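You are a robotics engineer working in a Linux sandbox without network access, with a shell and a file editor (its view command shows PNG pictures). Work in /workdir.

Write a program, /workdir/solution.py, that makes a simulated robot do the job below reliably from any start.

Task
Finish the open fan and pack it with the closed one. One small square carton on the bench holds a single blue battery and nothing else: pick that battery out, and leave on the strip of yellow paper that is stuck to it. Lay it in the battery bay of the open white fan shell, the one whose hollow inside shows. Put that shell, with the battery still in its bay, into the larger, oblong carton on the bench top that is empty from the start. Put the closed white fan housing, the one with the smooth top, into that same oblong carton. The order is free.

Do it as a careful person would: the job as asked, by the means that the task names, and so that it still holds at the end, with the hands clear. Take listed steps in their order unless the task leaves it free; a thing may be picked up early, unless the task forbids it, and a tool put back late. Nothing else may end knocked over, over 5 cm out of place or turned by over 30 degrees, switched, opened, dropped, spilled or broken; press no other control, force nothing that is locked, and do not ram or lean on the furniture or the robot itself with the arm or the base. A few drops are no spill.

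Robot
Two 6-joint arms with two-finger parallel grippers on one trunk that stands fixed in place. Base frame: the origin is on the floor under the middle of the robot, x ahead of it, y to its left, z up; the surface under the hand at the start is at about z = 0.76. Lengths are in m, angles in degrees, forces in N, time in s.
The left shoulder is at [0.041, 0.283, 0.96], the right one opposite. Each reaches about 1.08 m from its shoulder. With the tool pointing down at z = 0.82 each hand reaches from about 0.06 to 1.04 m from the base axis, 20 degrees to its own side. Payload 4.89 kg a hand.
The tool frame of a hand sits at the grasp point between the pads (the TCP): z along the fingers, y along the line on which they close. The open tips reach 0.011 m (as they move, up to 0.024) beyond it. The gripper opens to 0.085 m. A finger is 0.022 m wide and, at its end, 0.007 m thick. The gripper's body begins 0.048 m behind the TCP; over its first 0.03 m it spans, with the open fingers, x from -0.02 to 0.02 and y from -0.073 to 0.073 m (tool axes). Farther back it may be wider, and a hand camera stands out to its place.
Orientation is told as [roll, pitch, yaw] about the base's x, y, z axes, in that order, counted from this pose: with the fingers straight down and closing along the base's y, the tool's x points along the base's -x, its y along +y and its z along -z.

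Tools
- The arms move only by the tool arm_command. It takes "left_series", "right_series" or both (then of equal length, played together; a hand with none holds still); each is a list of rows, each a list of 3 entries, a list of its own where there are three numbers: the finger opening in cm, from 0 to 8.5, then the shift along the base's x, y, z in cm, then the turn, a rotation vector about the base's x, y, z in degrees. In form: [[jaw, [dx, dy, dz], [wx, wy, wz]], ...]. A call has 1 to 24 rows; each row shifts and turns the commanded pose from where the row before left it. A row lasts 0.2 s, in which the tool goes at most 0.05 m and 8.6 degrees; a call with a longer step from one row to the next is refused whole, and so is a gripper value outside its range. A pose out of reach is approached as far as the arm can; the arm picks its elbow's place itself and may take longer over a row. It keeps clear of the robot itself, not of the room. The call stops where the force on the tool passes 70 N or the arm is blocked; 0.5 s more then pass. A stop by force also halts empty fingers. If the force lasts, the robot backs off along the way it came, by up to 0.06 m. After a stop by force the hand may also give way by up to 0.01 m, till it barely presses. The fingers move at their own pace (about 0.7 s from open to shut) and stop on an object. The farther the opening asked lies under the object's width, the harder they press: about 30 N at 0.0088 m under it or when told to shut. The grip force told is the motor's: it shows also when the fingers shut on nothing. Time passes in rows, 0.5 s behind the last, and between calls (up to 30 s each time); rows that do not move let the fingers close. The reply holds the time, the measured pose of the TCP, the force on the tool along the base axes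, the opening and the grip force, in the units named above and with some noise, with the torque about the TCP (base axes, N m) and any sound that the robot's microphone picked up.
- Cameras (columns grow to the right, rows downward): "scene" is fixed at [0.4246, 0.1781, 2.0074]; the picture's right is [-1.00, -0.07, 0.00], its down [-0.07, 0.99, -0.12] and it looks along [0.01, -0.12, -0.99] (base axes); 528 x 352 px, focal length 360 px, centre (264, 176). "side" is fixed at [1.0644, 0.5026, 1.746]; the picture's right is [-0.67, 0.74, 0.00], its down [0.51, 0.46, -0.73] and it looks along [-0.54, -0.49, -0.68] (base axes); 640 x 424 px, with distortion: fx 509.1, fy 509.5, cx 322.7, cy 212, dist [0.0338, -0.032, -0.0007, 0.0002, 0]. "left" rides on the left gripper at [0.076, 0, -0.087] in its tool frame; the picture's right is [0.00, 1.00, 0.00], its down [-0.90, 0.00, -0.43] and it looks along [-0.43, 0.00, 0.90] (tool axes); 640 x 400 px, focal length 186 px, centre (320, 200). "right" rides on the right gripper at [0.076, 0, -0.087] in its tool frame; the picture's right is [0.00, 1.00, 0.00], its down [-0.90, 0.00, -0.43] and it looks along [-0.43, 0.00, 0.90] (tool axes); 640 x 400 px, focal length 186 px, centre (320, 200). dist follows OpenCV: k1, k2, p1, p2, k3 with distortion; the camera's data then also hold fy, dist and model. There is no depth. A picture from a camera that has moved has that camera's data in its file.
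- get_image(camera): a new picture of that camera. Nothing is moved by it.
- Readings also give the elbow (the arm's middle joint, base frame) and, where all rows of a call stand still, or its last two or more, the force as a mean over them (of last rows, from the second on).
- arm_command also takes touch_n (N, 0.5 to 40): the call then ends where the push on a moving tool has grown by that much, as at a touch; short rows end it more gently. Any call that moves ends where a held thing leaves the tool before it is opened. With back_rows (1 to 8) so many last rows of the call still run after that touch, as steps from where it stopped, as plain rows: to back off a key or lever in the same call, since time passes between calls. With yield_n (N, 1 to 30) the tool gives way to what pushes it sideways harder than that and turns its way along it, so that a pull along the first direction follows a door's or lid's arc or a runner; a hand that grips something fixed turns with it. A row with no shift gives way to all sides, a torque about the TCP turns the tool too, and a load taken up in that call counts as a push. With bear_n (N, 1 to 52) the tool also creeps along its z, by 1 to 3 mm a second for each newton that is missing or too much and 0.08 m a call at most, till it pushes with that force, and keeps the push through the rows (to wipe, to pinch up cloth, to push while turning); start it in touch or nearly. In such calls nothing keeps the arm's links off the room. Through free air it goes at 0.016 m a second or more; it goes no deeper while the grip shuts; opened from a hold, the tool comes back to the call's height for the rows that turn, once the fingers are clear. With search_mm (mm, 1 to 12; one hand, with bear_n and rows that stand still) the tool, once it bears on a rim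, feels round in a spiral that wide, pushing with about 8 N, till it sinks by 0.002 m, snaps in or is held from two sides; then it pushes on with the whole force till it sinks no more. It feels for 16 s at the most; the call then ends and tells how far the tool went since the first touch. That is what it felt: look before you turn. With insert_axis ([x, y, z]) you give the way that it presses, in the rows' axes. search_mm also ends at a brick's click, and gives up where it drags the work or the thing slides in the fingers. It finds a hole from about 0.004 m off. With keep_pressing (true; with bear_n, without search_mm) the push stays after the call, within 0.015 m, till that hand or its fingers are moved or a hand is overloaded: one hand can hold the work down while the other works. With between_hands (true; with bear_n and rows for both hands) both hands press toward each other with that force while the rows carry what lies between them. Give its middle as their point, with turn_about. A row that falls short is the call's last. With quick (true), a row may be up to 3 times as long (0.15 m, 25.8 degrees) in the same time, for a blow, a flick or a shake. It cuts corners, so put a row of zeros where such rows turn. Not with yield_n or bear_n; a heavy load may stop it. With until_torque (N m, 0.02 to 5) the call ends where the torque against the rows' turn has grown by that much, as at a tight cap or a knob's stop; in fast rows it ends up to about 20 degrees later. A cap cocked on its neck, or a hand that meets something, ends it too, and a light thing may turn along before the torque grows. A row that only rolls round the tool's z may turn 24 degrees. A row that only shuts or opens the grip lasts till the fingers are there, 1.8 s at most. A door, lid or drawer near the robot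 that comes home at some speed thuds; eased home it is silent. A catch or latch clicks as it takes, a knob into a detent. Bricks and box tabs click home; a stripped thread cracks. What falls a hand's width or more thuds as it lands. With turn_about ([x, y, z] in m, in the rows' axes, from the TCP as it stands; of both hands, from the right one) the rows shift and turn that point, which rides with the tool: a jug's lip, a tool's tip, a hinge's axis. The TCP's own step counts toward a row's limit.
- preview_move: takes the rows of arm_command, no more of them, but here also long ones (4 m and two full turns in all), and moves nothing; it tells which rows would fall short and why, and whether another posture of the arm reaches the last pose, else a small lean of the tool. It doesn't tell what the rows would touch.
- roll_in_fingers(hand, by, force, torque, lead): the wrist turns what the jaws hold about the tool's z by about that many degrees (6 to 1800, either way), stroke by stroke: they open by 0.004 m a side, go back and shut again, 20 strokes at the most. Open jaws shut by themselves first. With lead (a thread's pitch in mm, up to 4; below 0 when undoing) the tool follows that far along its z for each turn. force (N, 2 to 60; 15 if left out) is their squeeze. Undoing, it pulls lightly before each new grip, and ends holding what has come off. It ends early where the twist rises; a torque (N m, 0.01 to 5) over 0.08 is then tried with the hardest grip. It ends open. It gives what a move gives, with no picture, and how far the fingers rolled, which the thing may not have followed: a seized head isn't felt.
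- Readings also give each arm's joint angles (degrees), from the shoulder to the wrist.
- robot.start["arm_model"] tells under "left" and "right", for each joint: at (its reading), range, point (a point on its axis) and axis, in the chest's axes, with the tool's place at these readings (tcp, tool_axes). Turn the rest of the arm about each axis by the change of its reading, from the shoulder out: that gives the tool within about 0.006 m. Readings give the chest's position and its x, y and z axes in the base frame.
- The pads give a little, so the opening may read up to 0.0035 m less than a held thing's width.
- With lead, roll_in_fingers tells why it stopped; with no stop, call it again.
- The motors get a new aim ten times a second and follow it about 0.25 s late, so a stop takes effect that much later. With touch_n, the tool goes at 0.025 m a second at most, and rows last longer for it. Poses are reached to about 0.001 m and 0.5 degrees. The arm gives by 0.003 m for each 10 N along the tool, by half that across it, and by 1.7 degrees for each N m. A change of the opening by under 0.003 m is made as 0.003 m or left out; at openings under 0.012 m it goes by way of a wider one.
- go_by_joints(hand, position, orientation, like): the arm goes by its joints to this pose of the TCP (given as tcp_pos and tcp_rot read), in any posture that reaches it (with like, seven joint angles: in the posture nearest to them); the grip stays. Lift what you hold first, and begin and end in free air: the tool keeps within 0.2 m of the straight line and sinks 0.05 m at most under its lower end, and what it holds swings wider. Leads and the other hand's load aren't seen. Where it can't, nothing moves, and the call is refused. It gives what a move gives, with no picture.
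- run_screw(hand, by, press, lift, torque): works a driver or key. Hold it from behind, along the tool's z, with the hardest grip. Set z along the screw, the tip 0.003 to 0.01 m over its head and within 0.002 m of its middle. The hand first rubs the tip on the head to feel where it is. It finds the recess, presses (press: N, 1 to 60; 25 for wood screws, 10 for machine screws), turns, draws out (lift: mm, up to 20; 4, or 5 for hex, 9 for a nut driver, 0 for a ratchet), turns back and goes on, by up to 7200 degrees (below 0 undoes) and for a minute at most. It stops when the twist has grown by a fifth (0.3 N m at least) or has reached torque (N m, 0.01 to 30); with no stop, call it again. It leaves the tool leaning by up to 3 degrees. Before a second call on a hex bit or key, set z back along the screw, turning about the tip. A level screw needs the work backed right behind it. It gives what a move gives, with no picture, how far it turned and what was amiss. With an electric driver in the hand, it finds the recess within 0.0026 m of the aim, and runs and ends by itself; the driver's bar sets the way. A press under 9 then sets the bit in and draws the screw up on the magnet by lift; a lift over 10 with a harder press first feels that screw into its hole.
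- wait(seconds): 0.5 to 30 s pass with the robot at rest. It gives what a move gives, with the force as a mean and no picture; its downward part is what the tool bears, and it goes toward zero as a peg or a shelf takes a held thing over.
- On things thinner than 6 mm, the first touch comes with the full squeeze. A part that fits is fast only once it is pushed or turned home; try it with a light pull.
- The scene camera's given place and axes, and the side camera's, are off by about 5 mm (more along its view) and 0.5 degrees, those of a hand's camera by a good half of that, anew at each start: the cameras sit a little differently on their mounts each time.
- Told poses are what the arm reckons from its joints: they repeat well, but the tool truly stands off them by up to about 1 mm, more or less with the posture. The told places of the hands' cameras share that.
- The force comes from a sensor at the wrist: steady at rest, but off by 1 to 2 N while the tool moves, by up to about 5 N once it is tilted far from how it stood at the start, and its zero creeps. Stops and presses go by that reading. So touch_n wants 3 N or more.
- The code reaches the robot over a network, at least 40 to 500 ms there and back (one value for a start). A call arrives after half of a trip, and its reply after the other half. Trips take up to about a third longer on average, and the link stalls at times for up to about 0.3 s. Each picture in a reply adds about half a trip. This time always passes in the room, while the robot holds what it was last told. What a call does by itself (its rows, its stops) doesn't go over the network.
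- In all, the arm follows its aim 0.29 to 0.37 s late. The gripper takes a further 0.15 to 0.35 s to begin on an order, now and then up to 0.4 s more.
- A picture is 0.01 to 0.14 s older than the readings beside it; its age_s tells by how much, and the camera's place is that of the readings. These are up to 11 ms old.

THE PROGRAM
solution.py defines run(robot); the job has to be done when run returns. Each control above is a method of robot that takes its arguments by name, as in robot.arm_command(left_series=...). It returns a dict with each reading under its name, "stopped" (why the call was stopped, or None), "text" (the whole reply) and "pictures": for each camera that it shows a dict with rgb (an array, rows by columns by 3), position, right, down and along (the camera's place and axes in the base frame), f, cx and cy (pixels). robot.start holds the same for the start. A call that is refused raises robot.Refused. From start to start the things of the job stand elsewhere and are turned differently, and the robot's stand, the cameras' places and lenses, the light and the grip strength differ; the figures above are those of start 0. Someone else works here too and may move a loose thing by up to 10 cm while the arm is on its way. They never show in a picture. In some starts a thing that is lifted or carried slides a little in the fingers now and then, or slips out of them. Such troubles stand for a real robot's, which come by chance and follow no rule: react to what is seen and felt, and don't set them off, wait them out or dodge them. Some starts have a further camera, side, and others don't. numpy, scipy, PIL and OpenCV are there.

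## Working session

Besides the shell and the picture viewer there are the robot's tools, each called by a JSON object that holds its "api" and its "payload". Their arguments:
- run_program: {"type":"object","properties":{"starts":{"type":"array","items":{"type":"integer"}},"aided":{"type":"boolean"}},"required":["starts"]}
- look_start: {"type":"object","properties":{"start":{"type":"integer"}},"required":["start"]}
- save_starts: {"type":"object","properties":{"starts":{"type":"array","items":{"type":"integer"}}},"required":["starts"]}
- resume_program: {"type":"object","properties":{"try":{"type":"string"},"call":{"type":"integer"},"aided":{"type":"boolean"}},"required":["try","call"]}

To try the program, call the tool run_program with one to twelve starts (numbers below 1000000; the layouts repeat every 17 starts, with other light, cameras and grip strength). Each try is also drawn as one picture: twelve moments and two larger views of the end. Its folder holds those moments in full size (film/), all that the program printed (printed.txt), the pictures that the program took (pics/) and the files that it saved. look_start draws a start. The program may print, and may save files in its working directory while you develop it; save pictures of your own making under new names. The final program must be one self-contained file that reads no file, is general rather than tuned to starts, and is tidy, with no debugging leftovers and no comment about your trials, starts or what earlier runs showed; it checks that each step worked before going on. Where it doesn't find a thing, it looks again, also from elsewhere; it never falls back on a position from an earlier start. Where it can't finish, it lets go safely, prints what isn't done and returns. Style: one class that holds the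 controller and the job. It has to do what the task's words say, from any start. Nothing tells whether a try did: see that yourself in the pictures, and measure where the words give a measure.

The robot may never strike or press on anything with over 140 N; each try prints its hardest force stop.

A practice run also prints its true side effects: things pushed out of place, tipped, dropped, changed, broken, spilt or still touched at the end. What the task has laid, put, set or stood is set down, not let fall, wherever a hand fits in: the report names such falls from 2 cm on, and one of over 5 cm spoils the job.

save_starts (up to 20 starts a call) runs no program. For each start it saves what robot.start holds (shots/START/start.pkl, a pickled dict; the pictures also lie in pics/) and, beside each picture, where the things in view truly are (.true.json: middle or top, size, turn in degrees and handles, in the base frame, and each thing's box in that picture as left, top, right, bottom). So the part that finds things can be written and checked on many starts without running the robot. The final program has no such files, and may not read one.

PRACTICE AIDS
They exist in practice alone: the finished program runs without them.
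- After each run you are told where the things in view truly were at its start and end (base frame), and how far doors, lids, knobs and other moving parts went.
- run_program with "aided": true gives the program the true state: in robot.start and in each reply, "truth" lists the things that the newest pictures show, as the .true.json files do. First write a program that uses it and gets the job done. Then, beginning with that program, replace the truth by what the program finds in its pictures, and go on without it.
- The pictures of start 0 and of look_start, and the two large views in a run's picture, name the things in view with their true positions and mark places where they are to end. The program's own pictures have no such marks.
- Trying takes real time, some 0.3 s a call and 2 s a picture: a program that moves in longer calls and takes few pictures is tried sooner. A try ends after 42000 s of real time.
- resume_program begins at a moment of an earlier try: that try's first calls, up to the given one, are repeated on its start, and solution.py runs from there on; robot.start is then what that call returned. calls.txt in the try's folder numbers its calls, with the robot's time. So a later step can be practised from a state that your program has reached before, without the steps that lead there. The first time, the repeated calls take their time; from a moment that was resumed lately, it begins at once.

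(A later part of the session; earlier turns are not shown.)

```bash
cd /workdir; sed -n 298,362p dev/part3.py; cat dev/part2.py
```

```text
        if handled == "battery":
            parts = [name for name in PARTS if name != "shell" or not self.on_shell(place[:3, 3])]
        else:
            parts = [name for name in PARTS if name != handled]
            if "battery" in self.poses and not (self.done["battery"] or self.holds("battery")):
                batteries.append(self.poses["battery"])
        return ([carton_obstacle(name, self.poses[name], self.inside(name, place)) for name in CARTONS]
                + [fan_obstacle(self.shapes[name], self.poses[name]) for name in parts]
                + [battery_obstacle(pose) for pose in batteries if apart(pose, place) < 0.25])

    def holds(self, name):
        return self.load is not None and self.load.name == name

    def carried_points(self, name, grip):
        """Points of a thing and of the gripper that lets go of it, in the thing's frame."""
        return np.vstack([self.shapes[name].body, placed(grip.pose, gripper_points(grip.width + LEEWAY))])

    def load_pose(self):
        return self.hand_pose() @ np.linalg.inv(self.load.pose)

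    def raised(self, pose):
        """The hand's pose at the height where the fingers and their load pass over the cartons."""
        points = gripper_points(self.opening)
        if self.load:
            points = np.vstack([points, in_frame(self.load.pose, self.shapes[self.load.name].body)])
        return frame((0, 0, TRAVEL_Z - placed(pose, points)[:, 2].min())) @ pose

    def gets_to(self, hand, pose):
        return reaches(hand, pose) and reaches(hand, self.raised(pose))

    def choose_grip(self, name, hands):
        """The hand and the grip that leave most room, both where the thing lies and where it is to go."""
        pose = self.poses[name]
        grips = self.shapes[name].grips
        if name == "battery":
            goal, at_goal = self.poses["shell"] @ SEAT, []
        else:
            goal = self.place_in_carton(name, grips[0])
            at_goal = self.obstacles(goal, name)
        at_start = self.obstacles(pose, name)
        choices = []
        for grip in grips:
            room = clearance([pose @ grip.pose], gripper_points(grip.opening), at_start)[0]
            room_at_goal = clearance([goal @ grip.pose], gripper_points(grip.width + LEEWAY), at_goal)[0]
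            worth = min(room, ROOMY) + 2 * min(room, 0) + 0.5 * min(room_at_goal, ROOMY) - grip.cost
            for hand in hands:
                if self.gets_to(hand, pose @ grip.pose):
                    detour = 0 if self.gets_to(hand, goal @ grip.pose) else 8 * MM
                    twist = max(abs(arm_posture(hand, place @ grip.pose)[1]) for place in (pose, goal))
                    effort = detour + 2 * MM * (hand != self.hand) + 0.3 * MM * twist
                    choices.append(SimpleNamespace(hand=hand, grip=grip, room=room, worth=worth - effort))
        if not choices:
            raise RuntimeError(f"the {name} is out of reach")
        return max(choices, key=lambda choice: choice.worth)

    def place_in_carton(self, name, grip):
        """The best pose for a fan part in the oblong carton, beside the other part or beside room kept for it."""
        carton = self.poses["oblong carton"]
        points = self.carried_points(name, grip)
        obstacles = self.obstacles(carton, name)
        if self.inside("oblong carton", self.poses["housing" if name == "shell" else "shell"]):
            poses = poses_around(carton @ frame((0, 0, CARD)), MM * np.arange(-60, 61, 12), DEG * np.arange(0, 360, 10))
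            guesses = poses[np.argsort(-clearance(poses, points[::3], obstacles))[:6]]
            return roomiest_near([*guesses, *(carton @ SLOTS)], points, obstacles)
        near, far = sorted(carton @ SLOTS, key=lambda slot: arm_posture("right", slot)[0])


# --------------------------------------------------------------------------------------------- clearance
# An obstacle is a function that gives the signed distance of points from a thing.

def fan_distance_map():
    corners = fan_outline()[0].astype(np.float32)
    steps = np.arange(-0.16, 0.16, 2 * MM)
    return np.array([[-cv2.pointPolygonTest(corners, (x, y), True) for x in steps] for y in steps])


FAN_DISTANCE = fan_distance_map()


def fan_obstacle(shape, pose):
    def distance(points):
        local = in_frame(pose, points)
        cells = (local[..., :2] * [1, shape.side] + 0.16) / (2 * MM)
        beside = map_coordinates(FAN_DISTANCE, [cells[..., 1], cells[..., 0]], order=1, mode="nearest")
        return np.maximum(beside, local[..., 2] - FAN_TOP[1][-1])
    return distance


def battery_obstacle(pose):
    def distance(points):
        local = in_frame(pose, points)
        return np.maximum(np.abs(local[..., 0]) - BATTERY_LENGTH / 2,
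                          np.linalg.norm(local[..., 1:], axis=-1) - BATTERY_RADIUS)
    return distance


def beyond_walls(name, pose, points):
    """The signed distance of points from the outer faces of a carton's walls, negative within them."""
    excess = np.abs(in_frame(pose, points)[..., :2]) - CARTONS[name].half
    return np.linalg.norm(excess.clip(0), axis=-1) + excess.max(-1).clip(None, 0)


def carton_obstacle(name, pose, from_inside):
    def distance(points):
        beyond = beyond_walls(name, pose, points)
        return np.maximum(-beyond - CARD if from_inside else beyond, points[..., 2] - RIM_Z)
    return distance


@functools.lru_cache
def gripper_points(opening):
    """Points on the edges of the gripper's lower part and on the underside of its camera."""
    points = [np.array([(x, y, 0.072) for x in (-0.1, -0.08, -0.06, -0.04) for y in (-0.025, 0, 0.025)])]
    for block in gripper_blocks(opening)[:8]:
        profile = block[::2, 1:]
        for start, end in zip(profile, np.roll(profile, -1, 0)):
            line = np.linspace(start, end, int(np.linalg.norm(end - start) / (5 * MM)) + 1, endpoint=False)
            points += [np.c_[np.full(len(line), x), line] for x in (block[0, 0], 0, block[1, 0])]
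    return np.vstack(points)


def clearance(poses, points, obstacles):
    """For each pose, the least distance of the points that it carries from the obstacles."""
    poses = np.asarray(poses)
    moved = points @ poses[:, :3, :3].transpose(0, 2, 1) + poses[:, None, :3, 3]
    return np.min([np.ones(len(poses))] + [obstacle(moved).min(1) for obstacle in obstacles], 0)


def poses_around(pose, shifts, turns):
    return np.array([pose @ frame((x, y, 0), yaw) for x in shifts for y in shifts for yaw in turns])


def roomiest_near(guesses, points, obstacles):
    """The pose close to one of the guesses that keeps the points farthest from the obstacles."""
    for step in (3.0, 1.0):
        spread = step * np.arange(-2, 3)
        poses = np.vstack([poses_around(guess, spread * MM, 0.8 * spread * DEG) for guess in guesses])
        guesses = [poses[np.argmax(clearance(poses, points, obstacles))]]
    return guesses[0]


# ------------------------------------------------------------------------------------------ arms and grips

SIDES = {"right": -1, "left": 1}
MAX_STRETCH, MAX_TWIST = 0.81, 165 * DEG
FULLY_OPEN = 85 * MM
SQUEEZE = 13 * MM                     # the jaws are told to close this much under a held thing's width
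LEEWAY = 5 * MM                       # and open this much over it to let go


def arm_posture(hand, pose):
    """How far the arm stretches for a pose of the hand, and by how much its wrist is twisted there."""
    x, y, z = placed(pose, (0, 0, 0.242)) - (0.06, 0.42 * SIDES[hand], 0.96)
    radius = max(np.hypot(x, y), 0.13)
    untwisted = np.arctan2(y, x) + SIDES[hand] * np.arcsin(0.127 / radius)
    return np.hypot(np.sqrt(radius ** 2 - 0.127 ** 2) - 0.1, z), wrapped(yaw_of(pose) - untwisted), untwisted


def reaches(hand, pose):
    stretch, twist, _ = arm_posture(hand, pose)
    return stretch <= MAX_STRETCH and abs(twist) <= MAX_TWIST


def drawn_in(hand, pose):
    """The pose, shifted toward the shoulder and turned back as far as the arm needs it."""
    while arm_posture(hand, pose)[0] > MAX_STRETCH:
        toward = np.array([0.06, 0.42 * SIDES[hand]]) - pose[:2, 3]
        pose = frame((*5 * MM * toward / np.linalg.norm(toward), 0)) @ pose
    twist = arm_posture(hand, pose)[1]
    return pose @ frame(yaw=np.clip(twist, -MAX_TWIST, MAX_TWIST) - twist)


def fan_grips(shape):
    """Ways to take a fan part across its width: the hand's pose on the part, and how much less it is liked."""
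    grips = []
    height = 6 * MM if shape is FAN else 2 * MM       # of the fingertips; a part is widest at its face
    for x, yaw, pitch, roll, play in itertools.product(MM * np.arange(-20, 51, 10), (0, np.pi),
                                                       DEG * np.arange(-24, 25, 12), DEG * np.array([0, -7, 7]),
                                                       MM * np.array([20, 14, 9])):
        under_pads = x + MM * np.array([-11, 0, 11])
        left, right = np.interp(under_pads, FAN_X, FAN_LEFT).max(), np.interp(under_pads, FAN_X, FAN_RIGHT).min()
        tips = frame((x, shape.side * (left + right) / 2, height + MM * (7 * abs(pitch) + 20 * abs(roll))),
                     yaw, pitch, roll)
        cost = 0.05 * abs(x - 10 * MM) + 0.15 * (20 * MM - play) + MM * (6 * abs(pitch) + 55 * abs(roll))
        grips.append(SimpleNamespace(pose=tips @ frame((0, 0, tip_reach(left - right))), width=left - right,
                                     opening=left - right + play, cost=cost))
    return sorted(grips, key=lambda grip: grip.cost)


def battery_grips():
    """Ways to take the battery across its middle, with the fingertips just under its axis."""
    width = 2 * BATTERY_RADIUS
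    return [SimpleNamespace(pose=frame(yaw=yaw, roll=roll) @ frame((0, 0, tip_reach(width) - 5 * MM)), width=width,
                            opening=width + play, cost=0.3 * (10 * MM - play) + 15 * MM * abs(roll))
            for yaw in (0, np.pi) for roll in DEG * np.arange(-10, 11, 5) for play in MM * np.array([10, 7])]


FAN.grips, FAN_BACK.grips, BATTERY.grips = fan_grips(FAN), fan_grips(FAN_BACK), battery_grips()

# Two fan parts and the fingers round them have most room head to tail, slanting across the oblong carton.
SLOTS = [frame((0, 0, CARD), turn) @ frame((-39 * MM, -10 * MM, 0), 120 * DEG) for turn in (0, np.pi)]
```

```bash
cd /workdir; cat dev/part1.py
```

```text
"""Lay the battery in the open fan shell, then pack the shell and the closed housing in the oblong carton.

Things are found with the hand cameras by fitting their known shapes to the pictures. Poses are 4 x 4
matrices in the base frame. Lengths are in metres and angles in radians.
"""
import functools
import itertools
from types import SimpleNamespace

import cv2
import numpy as np
from scipy.ndimage import binary_closing, gaussian_filter1d, label, map_coordinates
from scipy.optimize import least_squares
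from scipy.spatial.transform import Rotation

MM = 0.001
DEG = np.pi / 180

BENCH_Z = 0.76
WORK_AREA = ((0.15, 1.10), (-0.90, 0.70))
CARD = 4 * MM                         # thickness of a carton's walls and floor
RIM_Z = BENCH_Z + 75 * MM
BATTERY_RADIUS, BATTERY_LENGTH = 9 * MM, 67 * MM

# A fan part has its origin under the middle of the battery bay, x toward its round head and z up.
FAN_X = MM * np.array([-91, -80, -70, -60, -50, -40, -30, -15, 0, 20, 40, 60, 76.6])
FAN_LEFT = MM * np.array([-8.6, 0.4, 7.2, 12.7, 16.9, 19.7, 21.3, 22.7, 24, 25.9, 27.2, 27.9, 28.2])
FAN_RIGHT = -MM * np.array([39, 32.2, 27.4, 23.8, 21.7, 20.8, 21.1, 22.6, 24, 25.9, 27.2, 27.9, 28.2])
FAN_HUB = np.array([FAN_X[-1], 0])
FAN_TOP = (MM * np.array([-91, -55, -25, 45]), MM * np.array([13.8, 18.5, 20.7, 23.5]))
FAN_MIDDLE = np.array([20 * MM, 0, FAN_TOP[1][-1]])     # the point of its top over its centre of mass


# ---------------------------------------------------------------------------------------------- geometry

def frame(position=(0, 0, 0), yaw=0.0, pitch=0.0, roll=0.0):
    pose = np.eye(4)
    pose[:3, :3] = Rotation.from_euler("xyz", [roll, pitch, yaw]).as_matrix()
    pose[:3, 3] = position
    return pose


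def nudged(pose, step):
    """The pose after a shift and a small turn (six numbers), both in its own axes."""
    change = np.eye(4)
    change[:3, :3] = Rotation.from_rotvec(step[3:6]).as_matrix()
    change[:3, 3] = step[:3]
    return pose @ change


def placed(pose, points):
    return np.asarray(points) @ pose[:3, :3].T + pose[:3, 3]


def in_frame(pose, points):
    return (np.asarray(points) - pose[:3, 3]) @ pose[:3, :3]


def yaw_of(pose):
    return np.arctan2(pose[1, 0], pose[0, 0])


def tilt_of(pose):
    return np.arccos(min(pose[2, 2], 1.0))


def apart(pose, other):
    """The level distance between two poses."""
    return np.linalg.norm(pose[:2, 3] - other[:2, 3])


def wrapped(angle):
    return (angle + np.pi) % (2 * np.pi) - np.pi


def along_polygon(corners, spacing):
    """Evenly spaced points on an anticlockwise polygon, with their outward normals."""
    corners = np.asarray(corners, float)
    sides = np.roll(corners, -1, 0) - corners
    lengths = np.linalg.norm(sides, axis=1)
    starts = np.cumsum(lengths) - lengths
    way = np.arange(spacing / 2, lengths.sum(), spacing)
    side = np.searchsorted(starts, way, "right") - 1
    tangents = sides[side] / lengths[side, None]
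    return corners[side] + tangents * (way - starts[side])[:, None], tangents[:, ::-1] * [1, -1]


# ------------------------------------------------------------------------------------------------ shapes
# A shape lists edge points and normals that lead from the bright to the dark side in one picture channel.
# Where a wall joins an edge, the way to the wall's other edge is given too: such an edge counts only while
# the wall is hidden behind it.

def fan_outline():
    arc = np.linspace(-np.pi / 2, np.pi / 2, 19)[1:-1]
    head = FAN_HUB + FAN_LEFT[-1] * np.c_[np.cos(arc), np.sin(arc)]
    return along_polygon(np.vstack([np.c_[FAN_X, FAN_RIGHT], head, np.c_[FAN_X, FAN_LEFT][::-1]]), 4 * MM)


def fan_shape():
    """A fan part that lies face up: its rim and the four holes over the wheel."""
    rim, rim_normals = fan_outline()
    hole = MM * np.array([[3.6, 9], [3.6, 12], [9, 3.6], [12, 3.6], [7.6, 13.2], [10.7, 10.7], [13.2, 7.6]])
    hole_normals = np.vstack([[1, 0], [1, 0], [0, 1], [0, 1], -hole[4:] / np.linalg.norm(hole[4], axis=0)])
    quarters = np.array([[1, 1], [1, -1], [-1, 1], [-1, -1]])
    flat = np.vstack([rim] + [FAN_HUB + hole * q for q in quarters])
    points = np.c_[flat, np.interp(flat[:, 0], *FAN_TOP)]
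    normals = np.vstack([rim_normals] + [hole_normals * q for q in quarters])
    wall = points * [0, 0, -1] * (np.arange(len(points)) < len(rim))[:, None]
    fitted = flat[:, 0] > FAN_X[0] + MM           # the end of the tail differs between shell and housing
    return SimpleNamespace(channel="white", points=points[fitted], normals=normals[fitted], wall=wall[fitted],
                           sketch=(rim, rim_normals), height=20 * MM, turn=2 * np.pi, tolerance=0.8,
                           side=1, body=np.c_[rim, np.zeros(len(rim))])


def fan_back_shape():
    """A fan part that has fallen on its face: the mirrored rim, low down, and the edge of its narrower back."""
    rim, normals = (values * [1, -1] for values in fan_outline())
    top = FAN_TOP[1][-1]
    low = np.c_[rim, top - np.interp(rim[:, 0], *FAN_TOP)]
    high = np.c_[rim - 2 * MM * normals, np.full(len(rim), top)]
    return SimpleNamespace(channel="white", points=np.vstack([low, high]), normals=np.vstack([normals, normals]),
                           wall=np.vstack([high - low, low - high]), sketch=(rim, normals), height=top / 2,
                           turn=2 * np.pi, tolerance=1.0, side=-1, body=np.c_[rim, np.zeros(len(rim))])


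def carton_shape(length, width):
    half = np.array([length, width]) / 2
    line, out = along_polygon((half - CARD / 2) * [[-1, -1], [1, -1], [1, 1], [-1, 1]], 12 * MM)
    normals = np.vstack([out, -out])
    line = np.vstack([line, line])
    height = RIM_Z - BENCH_Z
    return SimpleNamespace(channel="red", points=np.c_[line + normals * CARD / 2, np.full(len(line), height)],
                           normals=normals, wall=0, sketch=(line + normals * CARD, normals),
                           height=height, turn=np.pi, tolerance=1.2, half=half)


def battery_shape():
    angles = np.linspace(0, 2 * np.pi, 32, endpoint=False)
    ring = BATTERY_RADIUS * np.c_[np.cos(angles), np.sin(angles)]
    points = np.vstack([np.c_[np.full(len(ring), end * BATTERY_LENGTH / 2), ring] for end in (-1, 1)])
    return SimpleNamespace(points=points, body=points)


FAN, FAN_BACK = fan_shape(), fan_back_shape()
BATTERY = battery_shape()
CARTONS = {"oblong carton": carton_shape(0.24, 0.20), "square carton": carton_shape(0.189, 0.187)}


# ----------------------------------------------------------------------------------------------- gripper
# A hand's pose has its origin at the TCP, z up along the wrist and x away from the hand's camera.

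def tip_reach(opening):
    """How far the fingertips stand out below the TCP; they advance as the fingers close."""
    return np.sqrt(0.0575 ** 2 - (opening / 2 - 0.0055) ** 2) - 0.033


def gripper_blocks(opening):
    """The corners of convex blocks that enclose the fingers, their links and the palm."""
    side, tip = opening / 2, -tip_reach(opening)
    elbow = 0.070 + 0.24 * opening
    profiles = [(0.011, [(side, tip), (side + 0.0075, tip), (side + 0.0075, tip + 0.04), (side, tip + 0.04)]),
                (0.008, [(side + 0.0075, tip + 0.005), (side + 0.013, tip + 0.009), (side + 0.013, tip + 0.04),
                         (side + 0.0075, tip + 0.04)]),
                (0.014, [(side + 0.013, tip + 0.038), (side + 0.031, tip + 0.047), (0.067, elbow), (0.03, 0.1),
                         (side, tip + 0.04)]),
                (0.020, [(side, tip + 0.046), (side + 0.012, tip + 0.046), (0.02, 0.085), (0.006, 0.08)]),
                (0.038, [(0, 0.075), (0.03, 0.075), (0.04, 0.14), (0, 0.14)]),
                (0.020, [(0, 0.047), (0.02, 0.047), (0.04, 0.085), (0, 0.085)])]
    return [np.array([(x, sign * y, z) for y, z in profile for x in (-depth, depth)])
            for depth, profile in profiles for sign in (-1, 1)]


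# ------------------------------------------------------------------------------------------------ vision

def make_view(picture, mount, hand_pose, opening):
    """A hand camera's picture, with the channels that are searched and the pixels that the gripper hides."""
    told = np.eye(4)
    told[:3, :3] = Rotation.from_matrix(np.c_[picture["right"], picture["down"], picture["along"]]).as_matrix()
    told[:3, 3] = picture["position"]
    rgb = np.asarray(picture["rgb"], np.float32)
    red, green, blue = cv2.split(cv2.GaussianBlur(rgb, (0, 0), 0.7))
    view = SimpleNamespace(told=told, camera=nudged(told, mount), focal=picture["f"],
                           centre=np.array([picture["cx"], picture["cy"]]) - 0.5,
                           red=rgb[..., 0].copy(), white=rgb.min(2),
                           blue=(blue - np.maximum(red, green)) / (blue + 20),
                           brown=(red - blue) / (red + 20),
                           free=np.pad(np.ones(np.subtract(red.shape, 4), np.float32), 2))
    for block in gripper_blocks(opening):
        hide(view, placed(hand_pose, block))
    return view


def hide(view, points):
    """Mark the pixels behind the convex hull of these points as hidden."""
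    hull = cv2.convexHull(project(view, points).clip(-5000, 5000).astype(np.int32))
    cv2.fillConvexPoly(view.free, hull, 0)
    cv2.polylines(view.free, [hull], True, 0, 5)


def project(view, points, camera=None):
    camera = view.camera if camera is None else camera
    local = (points - camera[:3, 3]) @ camera[:3, :3]
    return view.centre + view.focal * local[..., :2] / np.maximum(local[..., 2:], MM)


def on_level(view, pixels, z):
    """Where the rays through these pixels meet the level z."""
    flat = (np.asarray(pixels, float) - view.centre) / view.focal
    rays = np.concatenate([flat, np.ones_like(flat[..., :1])], -1) @ view.camera[:3, :3].T
    return view.camera[:3, 3] + rays * (z - view.camera[2, 3]) / np.minimum(rays[..., 2:], -MM)


def sample(image, pixels):
    return map_coordinates(image, [pixels[..., 1], pixels[..., 0]], order=1, cval=0.0)


def search(view, shape, floor_z, count):
    """The best rough poses of a shape standing on floor_z, by the directions of the edges seen from above."""
    cell = 3 * MM
    span = 1.3 * (view.camera[2, 3] - floor_z) + 0.1
    xs, ys = (np.arange(max(low, middle - span), min(high, middle + span), cell)
              for (low, high), middle in zip(WORK_AREA, view.camera[:2, 3]))
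    grid = np.stack(np.broadcast_arrays(xs[:, None], ys[None, :], floor_z + shape.height), -1)
    pixels = project(view, grid)
    plan = cv2.GaussianBlur(sample(cv2.GaussianBlur(getattr(view, shape.channel), (0, 0), 0.7), pixels), (0, 0), 0.8)
    seen = cv2.erode((sample(view.free, pixels) > 0.5).astype(np.uint8), np.ones((3, 3), np.uint8))
    slope = np.array(np.gradient(plan))
    slope *= seen / np.sqrt((slope ** 2).sum(0) + 4.0 ** 2)

    points, normals = shape.sketch
    radius = int(np.linalg.norm(points, axis=1).max() / cell) + 1
    best, best_yaw = np.zeros(plan.shape, np.float32), np.zeros(plan.shape)
    for yaw in np.arange(0, shape.turn, 3 * DEG):
        turn = frame(yaw=yaw)[:2, :2]
        cells = np.rint(points @ turn.T / cell).astype(int) + radius
        score = 0
        for axis in (0, 1):
            kernel = np.zeros((2 * radius + 1,) * 2, np.float32)
            np.add.at(kernel, tuple(cells.T), -(normals @ turn.T)[:, axis] / len(points))
            score = score + cv2.filter2D(slope[axis], -1, kernel, borderType=cv2.BORDER_CONSTANT)
        best_yaw[score > best] = yaw
        best = np.maximum(best, score)
    peaks = np.argwhere((best == cv2.dilate(best, np.ones((9, 9), np.uint8))) & (best > 0.3))
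    peaks = sorted(peaks, key=lambda peak: -best[tuple(peak)])[:count]
    return [frame((xs[i], ys[j], floor_z), best_yaw[i, j]) for i, j in peaks]


def trace_edges(view, shape, pose, reach):
    """Picture edges within reach (pixels) of a shape's edge points: which points, where, and the normals."""
    points = placed(pose, shape.points)
    normals = shape.normals @ pose[:3, :2].T
    pixels = project(view, points)
    across = project(view, points + MM * np.cross(pose[:3, 2], normals)) - pixels
    out = across[:, ::-1] * [1, -1] / np.linalg.norm(across, axis=1, keepdims=True)
    out *= np.sign(((project(view, points + MM * normals) - pixels) * out).sum(1))[:, None]
    wall_shown = ((project(view, placed(pose, shape.points + shape.wall)) - pixels) * out).sum(1)
    usable = (wall_shown < 0.7) & (sample(view.free, pixels + 2 * out) > 0.5) & (sample(view.free, pixels) > 0.5)

    offsets = np.arange(-reach - 1, reach + 1.01, 0.25)
    profiles = sample(getattr(view, shape.channel), pixels[:, None] + offsets[:, None] * out[:, None])
    fall = -4 * gaussian_filter1d(profiles, 2.5, axis=1, order=1, mode="nearest")
    peak = (fall > np.roll(fall, 1, 1)) & (fall >= np.roll(fall, -1, 1)) & (np.abs(offsets) <= reach)
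    pick = np.argmax(peak * fall * np.exp(-0.5 * (offsets / reach) ** 2), 1).clip(1, len(offsets) - 2)
    rows = np.arange(len(pick))
    before, at, after = (fall[rows, pick + k] for k in (-1, 0, 1))
    found = usable & peak[rows, pick] & (at > 5)
    shift = offsets[pick] + 0.125 * (after - before) / np.maximum(2 * at - before - after, 1e-6)
    return SimpleNamespace(points=shape.points[found], pixels=(pixels + shift[:, None] * out)[found],
                           out=out[found], usable=int(usable.sum()))


def edge_errors(view, edges, pose, camera=None):
    return ((edges.pixels - project(view, placed(pose, edges.points), camera)) * edges.out).sum(1)


def solve(errors, spread, scale=0.5):
    """The parameters that explain the errors best, each held near zero by its expected spread."""
    fit = least_squares(lambda x: np.r_[errors(x * spread), 0.3 * x], np.zeros(len(spread)),
                        loss="cauchy", f_scale=scale, max_nfev=30)
    return fit.x * spread


ON_SURFACE = np.array([0.05, 0.05, 0, 0, 0, 0.5])       # spreads of a shift and turn in a thing's own axes
UPRIGHT = np.array([0.05, 0.05, 0.001, 0, 0, 0.5])
ANY_WAY = np.array([0.05, 0.05, 0.02, 0.15, 0.3, 0.5])
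IN_FINGERS = np.array([0.02, 0.001, 0.002, 0, 0.1, 0.03])
BLUR = 1.0                                              # pixels by which bright things may look too large


def refine(view, shape, pose, freedom=UPRIGHT, reaches=(6, 4, 2, 2)):
    """Fit a shape to the picture. Gives the pose, the share of its edges that match and the share in view."""
    for reach in reaches:
        edges = trace_edges(view, shape, pose, reach)
        if len(edges.points) < 12:
            return SimpleNamespace(pose=pose, match=0.0, shown=0.0)
        step = solve(lambda x: edge_errors(view, edges, nudged(pose, x)) - x[6], np.r_[freedom, BLUR], reach / 4)
        pose = nudged(pose, step)
    close = np.abs(edge_errors(view, edges, pose) - step[6]) < shape.tolerance
    shown = sample(view.free, project(view, placed(pose, shape.points))).mean()
    return SimpleNamespace(pose=pose, match=close.sum() / edges.usable, shown=shown)


def values_on(view, channel, pose, xs, ys, z):
    """A channel's values on a grid of points of a thing, as far as they are in view."""
    pixels = project(view, placed(pose, [(x, y, z) for x in xs for y in ys]))
    return sample(getattr(view, channel), pixels)[sample(view.free, pixels) > 0.5]


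def hollow_shade(view, pose):
    """A fan part's brightness behind its head relative to the head: near 1 on a smooth top, low in a hollow."""
    across, top = MM * np.arange(-6, 16, 3), FAN_TOP[1][-1]
    behind = values_on(view, "white", pose, MM * np.arange(24, 37, 3), across, top)
    head = values_on(view, "white", pose, MM * np.arange(48, 58, 3), across, top)
    return np.median(behind) / max(np.median(head), 1) if len(behind) and len(head) else np.nan


def card_share(view, pose, half):
    """The share of a carton's opening through which brown card shows."""
    xs, ys = (np.linspace(-0.85 * size, 0.85 * size, 15) for size in half)
    brown = values_on(view, "brown", pose, xs, ys, RIM_Z - BENCH_Z)
    return np.mean(brown > 0.15) if len(brown) else 0.0


def blue_patches(view):
    """The pixels of each connected blue patch."""
    labels = label(view.blue > 0.18, np.ones((3, 3)))[0]
    large = np.flatnonzero(np.bincount(labels.ravel()) > 15)[1:]
    return [np.argwhere(labels == number)[:, ::-1].astype(float) for number in large]


def fit_battery(view, pixels, pose, freedom):
    """Fit the battery's silhouette to blue pixels. Gives the pose and the remaining error in pixels."""
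    angles = np.linspace(0, 2 * np.pi, 32, endpoint=False)
    directions = np.array([np.cos(angles), np.sin(angles)])
    extents = (pixels @ directions).max(0)

    def errors(x):
        return extents - (project(view, placed(nudged(pose, x), BATTERY.points)) @ directions).max(0) - x[6]

    step = solve(errors, np.r_[freedom, BLUR / 2], 2.0)
    return SimpleNamespace(pose=nudged(pose, step), error=np.sqrt(np.mean(errors(step) ** 2)))


def lying_batteries(view, axis_z):
    """Poses of the batteries that lie in view; axis_z gives the height of a battery's axis at a place.

    The paper strip can cut a battery's blue in two, so pairs of patches are tried as well.
    """
    patches = blue_patches(view)
    found, used = [], set()
    for group in itertools.chain(*(itertools.combinations(range(len(patches)), n) for n in (1, 2))):
        if used.intersection(group):
            continue
        pixels = np.vstack([patches[k] for k in group])
        z = axis_z(on_level(view, pixels.mean(0), BENCH_Z + BATTERY_RADIUS))
        flat = on_level(view, pixels, z)[:, :2]
        middle, sides, angle = cv2.minAreaRect((flat / MM).astype(np.float32))
        if 58 < max(sides) < 95 and 13 < min(sides) < 36:
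            yaw = angle * DEG + (np.pi / 2 if sides[1] > sides[0] else 0)
            fit = fit_battery(view, pixels, frame((*np.multiply(middle, MM), z), yaw), ON_SURFACE)
            if fit.error < 2.0:
                found.append(fit.pose)
                used.update(group)
    return found


def held_battery(view, expected):
    """The pose of the battery between the fingers, from the picture rows of its ends; None if they don't show."""
    column, row = np.rint(project(view, expected[:3, 3])).astype(int)
    blue = view.blue[:, column - 5:column + 6].mean(1)
    runs = label(binary_closing(blue > max(0.1, 0.35 * np.median(blue[row - 20:row + 20])), np.ones(12)))[0]
    if not runs[row]:
        return None
    ends = np.flatnonzero(runs == runs[row])[[0, -1]]

    def errors(x):
        rows = project(view, placed(nudged(expected, x), BATTERY.points))[:, 1]
        return ends - [rows.min(), rows.max()]

    step = solve(errors, np.array([0.02, 0, 0, 0, 0.1, 0]), 5.0)
    return nudged(expected, step) if abs(step[4]) < 25 * DEG else None


def held_fan(view, shape, expected):
    """The pose of a fan part between the fingers, also after it has slid, or None if it doesn't show there."""
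    for slide, pitch in itertools.product(MM * np.array([0, -12, 12, -24, 24]), DEG * np.array([0, -12, 12])):
        fit = refine(view, shape, expected @ frame((slide, 0, 0), pitch=pitch), IN_FINGERS, (12, 8, 5, 3, 2))
        if fit.match > MATCH and np.linalg.norm(fit.pose[:3, 3] - expected[:3, 3]) < 40 * MM:
            return fit.pose
    return None


def calibrate(views, pose):
    """The offset of a camera on its mount, from pictures of one fan part taken with the hand turned."""
    mount = np.zeros(6)
    spread = np.r_[[4 * MM] * 3, [0.3 * DEG] * 3, ON_SURFACE, BLUR]
    for view in views:
        view.camera = view.told
    guesses = [refine(view, FAN, pose, ANY_WAY * [1, 1, 1, 0, 0, 1], (10, 8, 6, 4, 2)).pose for view in views]
    for _ in range(3):
        edges = [trace_edges(view, FAN, guess, 2) for view, guess in zip(views, guesses)]

        def errors(x):
            return np.concatenate([edge_errors(view, found, nudged(pose, x[6:12]), nudged(view.told, x[:6])) - x[12]
                                   for view, found in zip(views, edges)])

        step = solve(errors, spread, 0.5 if mount.any() else 5)
        mount, guesses = step[:6], [nudged(pose, step[6:12])] * len(views)
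        for view in views:
            view.camera = nudged(view.told, mount)
    match = (np.abs(errors(step)) < 0.8).sum() / max(1, sum(found.usable for found in edges))
    return mount, guesses[0], match
```

```bash
cd /workdir; cat dev/tail.py; cat dev/fault2.py; cat dev/build.sh; tail -20 solution.py; wc -l runs/016_start*/log.txt
```

```text
# ---- dev logger
import pickle, time, traceback
_N={'shell':'fan shell','housing':'closed fan housing','oblong carton':'torn carton','square carton':'small carton','battery':'taped coiled-lead battery'}

class Dbg(FanPacker):
    def __init__(s,robot):
        super().__init__(robot); s.L=open('log.txt','w'); s.n=0; s.T={}; s.calls=0
        o=robot.get_image
        class P:
            Refused=robot.Refused; start=robot.start
            def get_image(p,**k):
                r=robot.get_image(**k); s.pic=r['pictures'][k['camera']]; s.upd(r); s.calls+=1; return r
            def arm_command(p,**k):
                r=robot.arm_command(**k); s.calls+=1; return r
        s.robot=P()
    def upd(s,r):
        s.T={t['name']:t for t in (r.get('truth') or [])}
    def log(s,*a): print('%3d %5.1f'%(s.calls,s.readings['time_s']),*a,file=s.L,flush=True)
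    def fmt(s,p):
        e=Rotation.from_matrix(p[:3,:3]).as_euler('xyz',degrees=True); return '[%.1f %.1f %.1f | %.1f %.1f %.1f]'%(*(p[:3,3]*1000),*e)
    def err(s,name,p):
        t=s.T.get(_N[name])
        if not t: return ''
        q=frame(t['centre'],np.radians(t['yaw']+(90 if name in CARTONS else 0)))
        if name in('shell','housing'): q=q@frame((-0.0069,0.0057*(1 if t['tilt']<90 else -1),-0.013))
        if name in CARTONS: q[2,3]=0.76
        e=np.linalg.inv(q)@p; per=90 if name=='square carton' else 360 if name in('shell','housing') else 180
        return 'ERR(%.1f %.1f %.1f %.1f) tilt %s'%(*(e[:3,3]*1000),(np.degrees(yaw_of(e))+per/2)%per-per/2,t.get('tilt'))
    def look(s,pose=None):
        if pose is not None: s.travel(pose)
        before=s.load.pose.copy() if s.load else None
        v=super().look(); s.n+=1
        pickle.dump(dict(pic={k:(cv2.imencode('.png',x)[1] if k=='rgb' else x) for k,x in s.pic.items()},hand=s.hand,hp=s.hand_pose(),w=s.reading('gripper_width'),mount=s.mounts.get(s.hand,np.zeros(6)),poses=dict(s.poses),load=(s.load.name,before) if s.load else None,truth=s.T),open('v%02d.pkl'%s.n,'wb'))
        s.log('LOOK',s.n,s.hand,s.fmt(s.hand_pose()),*(('load',s.fmt(np.linalg.inv(s.load.pose)),'SAME' if (before==s.load.pose).all() else '',s.err(s.load.name,s.load_pose())) if s.load else ()))
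        return v
    def spot(s,v,name):
        r=super().spot(v,name); s.log('   spot',name+('/BACK' if s.shapes[name] is FAN_BACK else ''),*((s.fmt(s.poses[name]),s.err(name,s.poses[name])) if r else ('NO',))); return r
    def battery_seated(s,v):
        r=super().battery_seated(v); s.log('   seated',r,s.fmt(np.linalg.inv(s.poses['shell'])@s.poses['battery']) if r else ''); return r
    def calibrate_camera(s):
        super().calibrate_camera(); m=s.mounts[s.hand]; s.log('   mount',np.round(m[:3]*1000,1),np.round(m[3:]/DEG,2),s.err('shell',s.poses['shell']))
    def choose_grip(s,name,hands):
        c=super().choose_grip(name,hands); g=c.grip; m=(name,c.hand,s.fmt(g.pose),'open %.0f w %.1f room %.1f'%(g.opening*1000,g.width*1000,1000*c.room))
        if m!=getattr(s,'lastg',0): s.log('GRIP',*m)
        s.lastg=m; return c
    def drag_clear(s,name):
        a=s.poses[name]; super().drag_clear(name); s.log('DRAGGED',s.fmt(a),'->',s.fmt(s.poses[name]))
    def set_down(s,places):
        p=places[0]; s.log('PLACE',s.fmt(np.linalg.inv(s.poses['oblong carton'])@p),'room %.1f'%(1000*clearance([p],s.carried_points(s.load.name,s.load),s.obstacles(p,s.load.name))[0]),'reach',s.gets_to(s.hand,p@s.load.pose),'goal',s.fmt(p@s.load.pose)); super().set_down(places)
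    def set_opening(s,o):
        super().set_opening(o); s.log('JAW %.1f -> %.1f %.1fN'%(o*1000,s.reading('gripper_width')*1000,s.reading('grasp_force')),s.fmt(s.hand_pose()),s.reading('force'))
    def play(s,a,b,**k):
        ld=s.load
        try: return super().play(a,b,**k)
        finally:
            if s.readings['stopped'] or (ld and not s.load): s.log('STOP',(s.readings['stopped'] or '').replace('the force on the tool changed by as much as was asked','TOUCH').split('; the commanded')[0][:200],s.fmt(s.hand_pose()),s.reading('force'),s.reading('gripper_width'),s.reading('grasp_force'))
    def slide(s,name,top,shift,push):
        s.log('SLIDE',name,(top*1000).round(1),(shift*1000).round(1)); super().slide(name,top,shift,push); s.log('PUSHED' if push<5 else 'slid',s.fmt(s.hand_pose()))
    def turn_over(s):
        s.log('FLIP'); super().turn_over(); s.log('flipped',s.reading('joint angles'))
    def take_hold(s,n,g):
        s.log('HOLD',n,s.fmt(g.pose),s.reading('joint angles'),'others',[(p[:2,3]*1000).round().tolist() for p in s.other_batteries]); super().take_hold(n,g)
    def finish_job(s):
        try: super().finish_job()
        except Exception as e:
            s.log('SETBACK',e); raise
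def run(robot):
    t=time.time(); d=Dbg(robot); d.work(); d.log('END real %.0f'%(time.time()-t),*d.done.values())

# ---- dev fault injection: shell put on its face / battery released off its seat
class Fault2(Dbg):
    def __init__(s,robot):
        super().__init__(robot); s.k=int(robot.start['pictures']['scene']['rgb'].sum()); s.todo=list(pick_faults(s))
    def next_thing(s):
        n=super().next_thing()
        if s.todo and s.todo[0]=='face':
            s.todo.pop(0); s.pick('shell'); s.turn_over(); s.shapes['shell']=FAN_BACK; s.load.pose=s.load.pose@frame((0,0,0)); s.log('DROP face')
            s.look(frame((*s.free_spot[:2,3],1.0))); s.set_down(s.places_on_bench()); s.fallen.add('shell'); return super().next_thing()
        return n
    def lay_battery(s):
        global SEAT
        if s.todo and s.todo[0]!='face':
            x,y,a=s.todo.pop(0); old=SEAT; SEAT=SEAT@frame((x*MM,y*MM,0),a*DEG); s.log('DROP battery off',x,y,a)
            s.find('shell'); p=frame((0,0,(7 if y or a else 0)*MM))@s.release_pose(); SEAT=old
            s.travel(s.raised(p)); s.lower(p,spare=.02); s.let_go(); return
        super().lay_battery()
def run(robot):
    t=time.time(); d=Fault2(robot); d.work(); d.log('END real %.0f'%(time.time()-t),*d.done.values())
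#!/bin/bash
cd /workdir
cat dev/part1.py dev/part2.py dev/part3.py > dev/sol.py
cp dev/sol.py solution.py
if [ "$1" = dbg ]; then cat dev/tail.py >> solution.py; fi
python3 -c "import ast;ast.parse(open('solution.py').read())" && wc -l solution.py
    def __init__(s,robot):
        super().__init__(robot); s.k=int(robot.start['pictures']['scene']['rgb'].sum()); s.todo=list(pick_faults(s))
    def next_thing(s):
        n=super().next_thing()
        if s.todo and s.todo[0]=='face':
            s.todo.pop(0); s.pick('shell'); s.turn_over(); s.shapes['shell']=FAN_BACK; s.load.pose=s.load.pose@frame((0,0,0)); s.log('DROP face')
            s.look(frame((*s.free_spot[:2,3],1.0))); s.set_down(s.places_on_bench()); s.fallen.add('shell'); return super().next_thing()
        return n
    def lay_battery(s):
        global SEAT
        if s.todo and s.todo[0]!='face':
            x,y,a=s.todo.pop(0); old=SEAT; SEAT=SEAT@frame((x*MM,y*MM,0),a*DEG); s.log('DROP battery off',x,y,a)
            s.find('shell'); p=frame((0,0,(7 if y or a else 0)*MM))@s.release_pose(); SEAT=old
            s.travel(s.raised(p)); s.lower(p,spare=.02); s.let_go(); return
        super().lay_battery()
def run(robot):
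    t=time.time(); d=Fault2(robot); d.work(); d.log('END real %.0f'%(time.time()-t),*d.done.values())
def pick_faults(s):
    look=s.robot.start['truth']; c=[t for t in look if t['name']=='torn carton'][0]['yaw']
    return {114:['face'],-173:[(7,0,0)],142:[(0,9,20)],72:[(-9,0,0)]}[round(c)]
   93 runs/016_start102/log.txt
   70 runs/016_start103/log.txt
   67 runs/016_start104/log.txt
   76 runs/016_start106/log.txt
  306 total
```

```bash
cd /workdir; cut -c1-230 runs/016_start102/log.txt | sed -n 18,60p; cat runs/016_start102/printed.txt
```

```text
 17  32.6    spot square carton [383.0 -206.6 760.0 | 0.0 0.0 1.9] ERR(-2.1 -1.6 0.0 -0.1) tilt 0
 17  32.6    spot battery [399.1 -241.7 774.0 | 0.0 0.0 0.2] ERR(-1.9 -1.7 0.0 0.2) tilt 0
 19  34.3 LOOK 9 right [459.3 -240.9 894.1 | 0.1 0.1 0.4]
 19  34.3    spot battery [399.3 -241.4 774.0 | 0.0 0.0 179.9] ERR(-1.7 -1.4 0.0 -0.1) tilt 0
 19  34.3 GRIP shell right [10.0 0.0 26.7 | 0.0 0.0 0.0] open 72 w 51.9 room 32.4
 22  40.5 LOOK 10 right [429.9 -11.8 814.7 | 0.2 0.1 -0.1]
 22  40.5    spot shell [420.2 -11.9 760.0 | 0.0 0.0 0.0] ERR(0.1 -1.6 0.0 0.0) tilt 0
 23  42.4 HOLD shell [10.0 0.0 26.7 | 0.0 0.0 0.0] [33.9, 27.2, 0.0, 115.0, 142.3, 90.3, 33.5] others [[582.0, -121.0]]
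 24  44.5 JAW 38.9 -> 50.4 28.7N [430.1 -11.8 786.7 | -0.2 -0.3 0.4] [-0.8, -0.6, 1.0]
 25  46.6 FLIP
 27  50.9 LOOK 11 right [420.2 -0.1 1300.0 | 34.8 0.1 53.9] load [-11.0 -0.2 -27.7 | -0.0 0.8 -0.6]  ERR(-1.2 5.7 4.1 -0.2) tilt 35
 33  63.6 HOLD shell [50.0 0.0 25.9 | 0.0 0.0 0.0] [-18.1, 23.4, 0.0, 118.4, 272.5, 44.4, 122.0] others [[582.0, -121.0]]
 34  65.7 JAW 42.8 -> 43.2 0.0N [606.2 275.9 1228.2 | -117.1 0.3 54.5] [-0.8, -1.6, 0.0]
 35  67.8 JAW 75.8 -> 76.4 0.1N [606.2 275.9 1228.2 | -117.1 0.3 54.5] [-0.8, -1.6, -0.1]
 39  78.2 SETBACK the fingers didn't get hold of the shell
 41  81.5 LOOK 12 right [420.3 -11.5 999.7 | 0.2 -0.3 -0.1] load [-10.4 -1.3 -27.0 | -0.0 0.5 -0.5]  ERR(-0.1 -1.5 -0.4 0.4) tilt 0
 41  81.5    spot battery [398.4 -242.4 774.0 | 0.0 0.0 179.4] ERR(-2.6 -2.4 0.0 -0.6) tilt 0
 41  81.5 PLACE [-85.8 -324.1 0.0 | 0.0 0.0 -24.0] room 34.2 reach True goal [430.4 -10.5 787.1 | -0.0 -0.5 0.6]
 44  90.5 STOP stopped in row 10 (right hand): TOUCH [430.5 -10.8 787.0 | -0.2 -0.4 0.9] [0.1, -0.6, 1.1] 0.0504 29.4
 45  92.3 JAW 56.9 -> 57.2 0.1N [430.5 -10.8 787.0 | -0.2 -0.5 0.9] [-0.1, -0.6, 1.1]
 49  98.2 LOOK 13 right [380.4 325.1 970.1 | 0.0 0.3 23.8]
 49  98.2    spot oblong carton [366.5 319.3 760.0 | 0.0 0.0 24.0] ERR(2.0 1.0 0.0 0.0) tilt 0
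 51 101.5 LOOK 14 right [460.4 -12.6 889.4 | 0.1 -0.1 0.5]
 51 101.5    spot shell [419.9 -12.2 760.0 | 0.0 0.0 0.4] ERR(-1.2 -1.9 0.0 0.4) tilt 0
 51 101.5    seated False 
 53 103.9 LOOK 15 right [458.8 -242.9 893.2 | -0.2 -0.2 -0.4]
 53 103.9    spot battery [398.8 -241.3 774.0 | 0.0 0.0 -179.8] ERR(-2.2 -1.3 0.0 0.2) tilt 0
 53 103.9 GRIP battery right [-0.0 -1.7 19.3 | -5.0 0.0 180.0] open 28 w 18.0 room 7.0
 56 111.1 HOLD battery [-0.0 -1.7 19.3 | -5.0 0.0 180.0] [11.0, 10.7, 0.0, 140.0, 149.8, 95.1, 10.5] others [[582.0, -121.0]]
 57 113.0 JAW 5.0 -> 18.5 28.7N [398.9 -240.1 793.3 | -4.9 0.3 0.5] [-0.3, -0.5, 0.8]
 60 117.7 LOOK 16 right [460.2 -11.0 889.3 | -0.1 -0.3 0.4] load [0.7 -0.0 -19.4 | -5.0 -0.7 -179.9]  ERR(-2.0 -0.0 -0.1 0.5) tilt 6
 60 117.7    spot shell [419.8 -12.4 760.0 | 0.0 0.0 0.3] ERR(-1.3 -2.1 0.0 0.3) tilt 0
 63 122.4 LOOK 17 right [416.5 -12.1 823.8 | 0.2 -0.9 -0.2] load [1.2 0.0 -19.4 | -5.0 -2.1 -179.8]  ERR(-2.0 -0.0 -0.6 -0.0) tilt 6
 63 122.4    spot shell [420.7 -12.4 760.0 | 0.0 0.0 0.3] ERR(-0.4 -2.1 0.0 0.3) tilt 0
 65 125.8 JAW 23.0 -> 23.1 0.1N [415.9 -12.6 803.8 | 0.0 -1.9 0.3] [-0.1, -1.0, 0.9]
 69 131.5 LOOK 18 right [380.3 325.7 968.7 | -0.2 -0.1 24.1]
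 69 131.5    spot oblong carton [366.3 319.6 760.0 | 0.0 0.0 24.1] ERR(2.1 0.6 0.0 0.1) tilt 0
 71 134.7 LOOK 19 right [461.6 -11.9 891.4 | 0.3 0.1 0.4]
 71 134.7    spot shell [419.9 -12.8 760.0 | 0.0 0.0 0.7] ERR(-1.2 -1.4 0.0 -0.3) tilt 0
 71 134.7    seated True [-0.2 -1.9 11.0 | 0.0 0.0 178.8]
 71 134.7 GRIP shell right [10.0 0.0 26.7 | 0.0 0.0 0.0] open 72 w 51.9 room 31.4
 74 140.1 LOOK 20 right [429.4 -12.5 814.7 | -0.2 -0.2 0.9]
 74 140.1    spot shell [420.2 -12.9 760.0 | 0.0 0.0 0.7] ERR(-0.8 -1.5 0.0 -0.3) tilt 0
Setback: the fingers didn't get hold of the shell.
Done: the fan is finished and packed.
```

```bash
cd /workdir; for s in 103 104 106; do echo == $s; grep -E "seated|SLIDE|PUSHED|DROP|HOLD|SETBACK|STOP|GRIP|END" runs/016_start$s/log.txt | cut -c1-220; done
```

```text
== 103
 15  31.1    seated False 
 19  35.4 GRIP battery right [-0.0 -1.7 19.3 | -5.0 0.0 180.0] open 28 w 18.0 room 7.1
 22  42.8 HOLD battery [-0.0 -1.7 19.3 | -5.0 0.0 180.0] [11.3, 10.9, 0.0, 140.0, 150.1, 95.0, 11.6] others [[586.0, -120.0]]
 24  46.6 DROP battery off 7 0 0
 28  55.0 STOP stopped in row 9 (right hand): TOUCH [426.1 -9.8 813.1 | -0.3 3.0 -0.4] [0.4, -0.3, -0.2] 0.018 30.0
 35  65.3    seated True [1.3 -0.3 11.0 | 0.0 0.0 176.9]
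 35  65.3 GRIP shell right [10.0 0.0 26.7 | 0.0 0.0 0.0] open 72 w 51.9 room 33.0
 39  73.4 HOLD shell [10.0 0.0 26.7 | 0.0 0.0 0.0] [34.1, 27.3, 0.0, 114.8, 142.4, 90.3, 34.4] others [[586.0, -120.0]]
 46  89.5 STOP stopped in row 9 (right hand): TOUCH [451.3 330.5 792.1 | -0.2 0.0 36.1] [0.1, 0.2, -0.5] 0.0504 29.0
 53 100.5    seated True [1.4 -0.8 11.0 | 0.0 0.0 -3.1]
 55 104.9 GRIP housing right [10.0 0.0 26.7 | 0.0 0.0 180.0] open 72 w 51.9 room 44.8
 60 120.2 HOLD housing [10.0 0.0 26.7 | 0.0 0.0 180.0] [12.7, 40.1, 0.0, 90.7, 130.8, 90.0, 136.5] others [[586.0, -120.0]]
 68 141.8 STOP stopped in row 8 (right hand): TOUCH [466.4 244.8 791.4 | -0.1 1.6 36.1] [0.6, 0.2, 0.5] 0.0508 29.3
 75 150.5    seated True [1.1 -0.9 11.0 | 0.0 0.0 -3.5]
 80 160.7 END real 211 True True True
== 104
 13  31.3    seated False 
 17  36.8 GRIP battery right [-0.0 -1.7 19.3 | -5.0 0.0 180.0] open 28 w 18.0 room 7.6
 20  45.1 HOLD battery [-0.0 -1.7 19.3 | -5.0 0.0 180.0] [10.9, 10.8, 0.0, 139.9, 150.0, 95.1, 11.0] others [[586.0, -123.0]]
 22  49.7 DROP battery off 0 9 20
 33  71.5    seated True [-0.6 -2.8 11.0 | 0.0 0.0 -180.0]
 33  71.5 GRIP shell right [10.0 0.0 26.7 | 0.0 0.0 0.0] open 72 w 51.9 room 32.0
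 37  80.6 HOLD shell [10.0 0.0 26.7 | 0.0 0.0 0.0] [33.5, 27.2, 0.0, 115.3, 142.9, 90.1, 33.4] others [[586.0, -123.0]]
 44  99.3 STOP stopped in row 11 (right hand): TOUCH [449.7 330.6 790.5 | -0.2 -0.4 -7.2] [0.0, -0.1, 0.6] 0.0507 39.1
 51 112.1    seated True [-0.7 -2.7 11.0 | 0.0 0.0 -179.6]
 54 120.3 GRIP housing right [10.0 0.0 26.7 | 0.0 0.0 180.0] open 72 w 51.9 room 151.4
 58 130.1 HOLD housing [10.0 0.0 26.7 | 0.0 0.0 180.0] [-21.4, 36.7, 0.0, 97.3, 133.9, 90.1, -85.3] others [[586.0, -123.0]]
 66 154.2 STOP stopped in row 7 (right hand): TOUCH [399.9 259.6 792.6 | -0.0 1.3 -8.7] [-0.6, 0.0, -0.3] 0.0507 39.1
 73 167.3    seated True [-0.7 -2.7 11.0 | 0.0 0.0 -179.9]
 78 179.1 END real 225 True True True
== 106
 15  33.2    seated False 
 19  37.4 GRIP battery right [-0.0 -1.7 19.3 | -5.0 0.0 180.0] open 25 w 18.0 room 7.6
 22  44.7 HOLD battery [-0.0 -1.7 19.3 | -5.0 0.0 180.0] [11.3, 10.7, 0.0, 139.8, 149.7, 94.9, 11.6] others [[584.0, -119.0]]
 24  48.8 DROP battery off -9 0 0
 35  69.7    seated True [-10.5 0.0 11.0 | 0.0 0.0 179.8]
 35  69.7 SLIDE shell [409.9  -8.7 780. ] [ 8. -0.  0.]
 39  80.1 STOP stopped in row 10 (right hand): TOUCH [409.9 -8.1 805.6 | -0.1 0.3 0.1] [-0.1, 0.3, 0.8] 0.0 27.6
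 42  84.8 PUSHED [417.2 -7.3 887.4 | 0.0 0.2 0.1]
 44  86.5    seated True [-3.2 0.7 11.0 | 0.0 0.0 179.8]
 44  86.5 GRIP shell right [10.0 0.0 26.7 | 0.0 0.0 0.0] open 72 w 51.9 room 32.6
 48  94.9 HOLD shell [10.0 0.0 26.7 | 0.0 0.0 0.0] [33.8, 27.5, 0.0, 114.4, 141.6, 89.8, 33.8] others [[584.0, -119.0]]
 55 111.9 STOP stopped in row 12 (right hand): TOUCH [410.8 338.5 790.4 | 0.5 0.3 -77.9] [-0.2, 0.2, 0.6] 0.0504 33.1
 63 126.3    seated True [-3.5 0.5 11.0 | 0.0 0.0 179.1]
 65 131.7 GRIP housing right [10.0 0.0 26.7 | 0.0 0.0 0.0] open 72 w 51.9 room 145.1
 69 140.7 HOLD housing [10.0 0.0 26.7 | 0.0 0.0 0.0] [9.4, 52.6, 0.0, 66.1, 118.5, 89.8, 12.4] others [[584.0, -119.0]]
 77 162.8 STOP stopped in row 11 (right hand): TOUCH [327.6 358.9 792.2 | 0.1 -0.7 102.2] [0.0, 0.3, 0.3] 0.0504 33.4
 84 171.9    seated True [-3.4 0.8 11.0 | 0.0 0.0 179.1]
 89 182.9 END real 235 True True True
```

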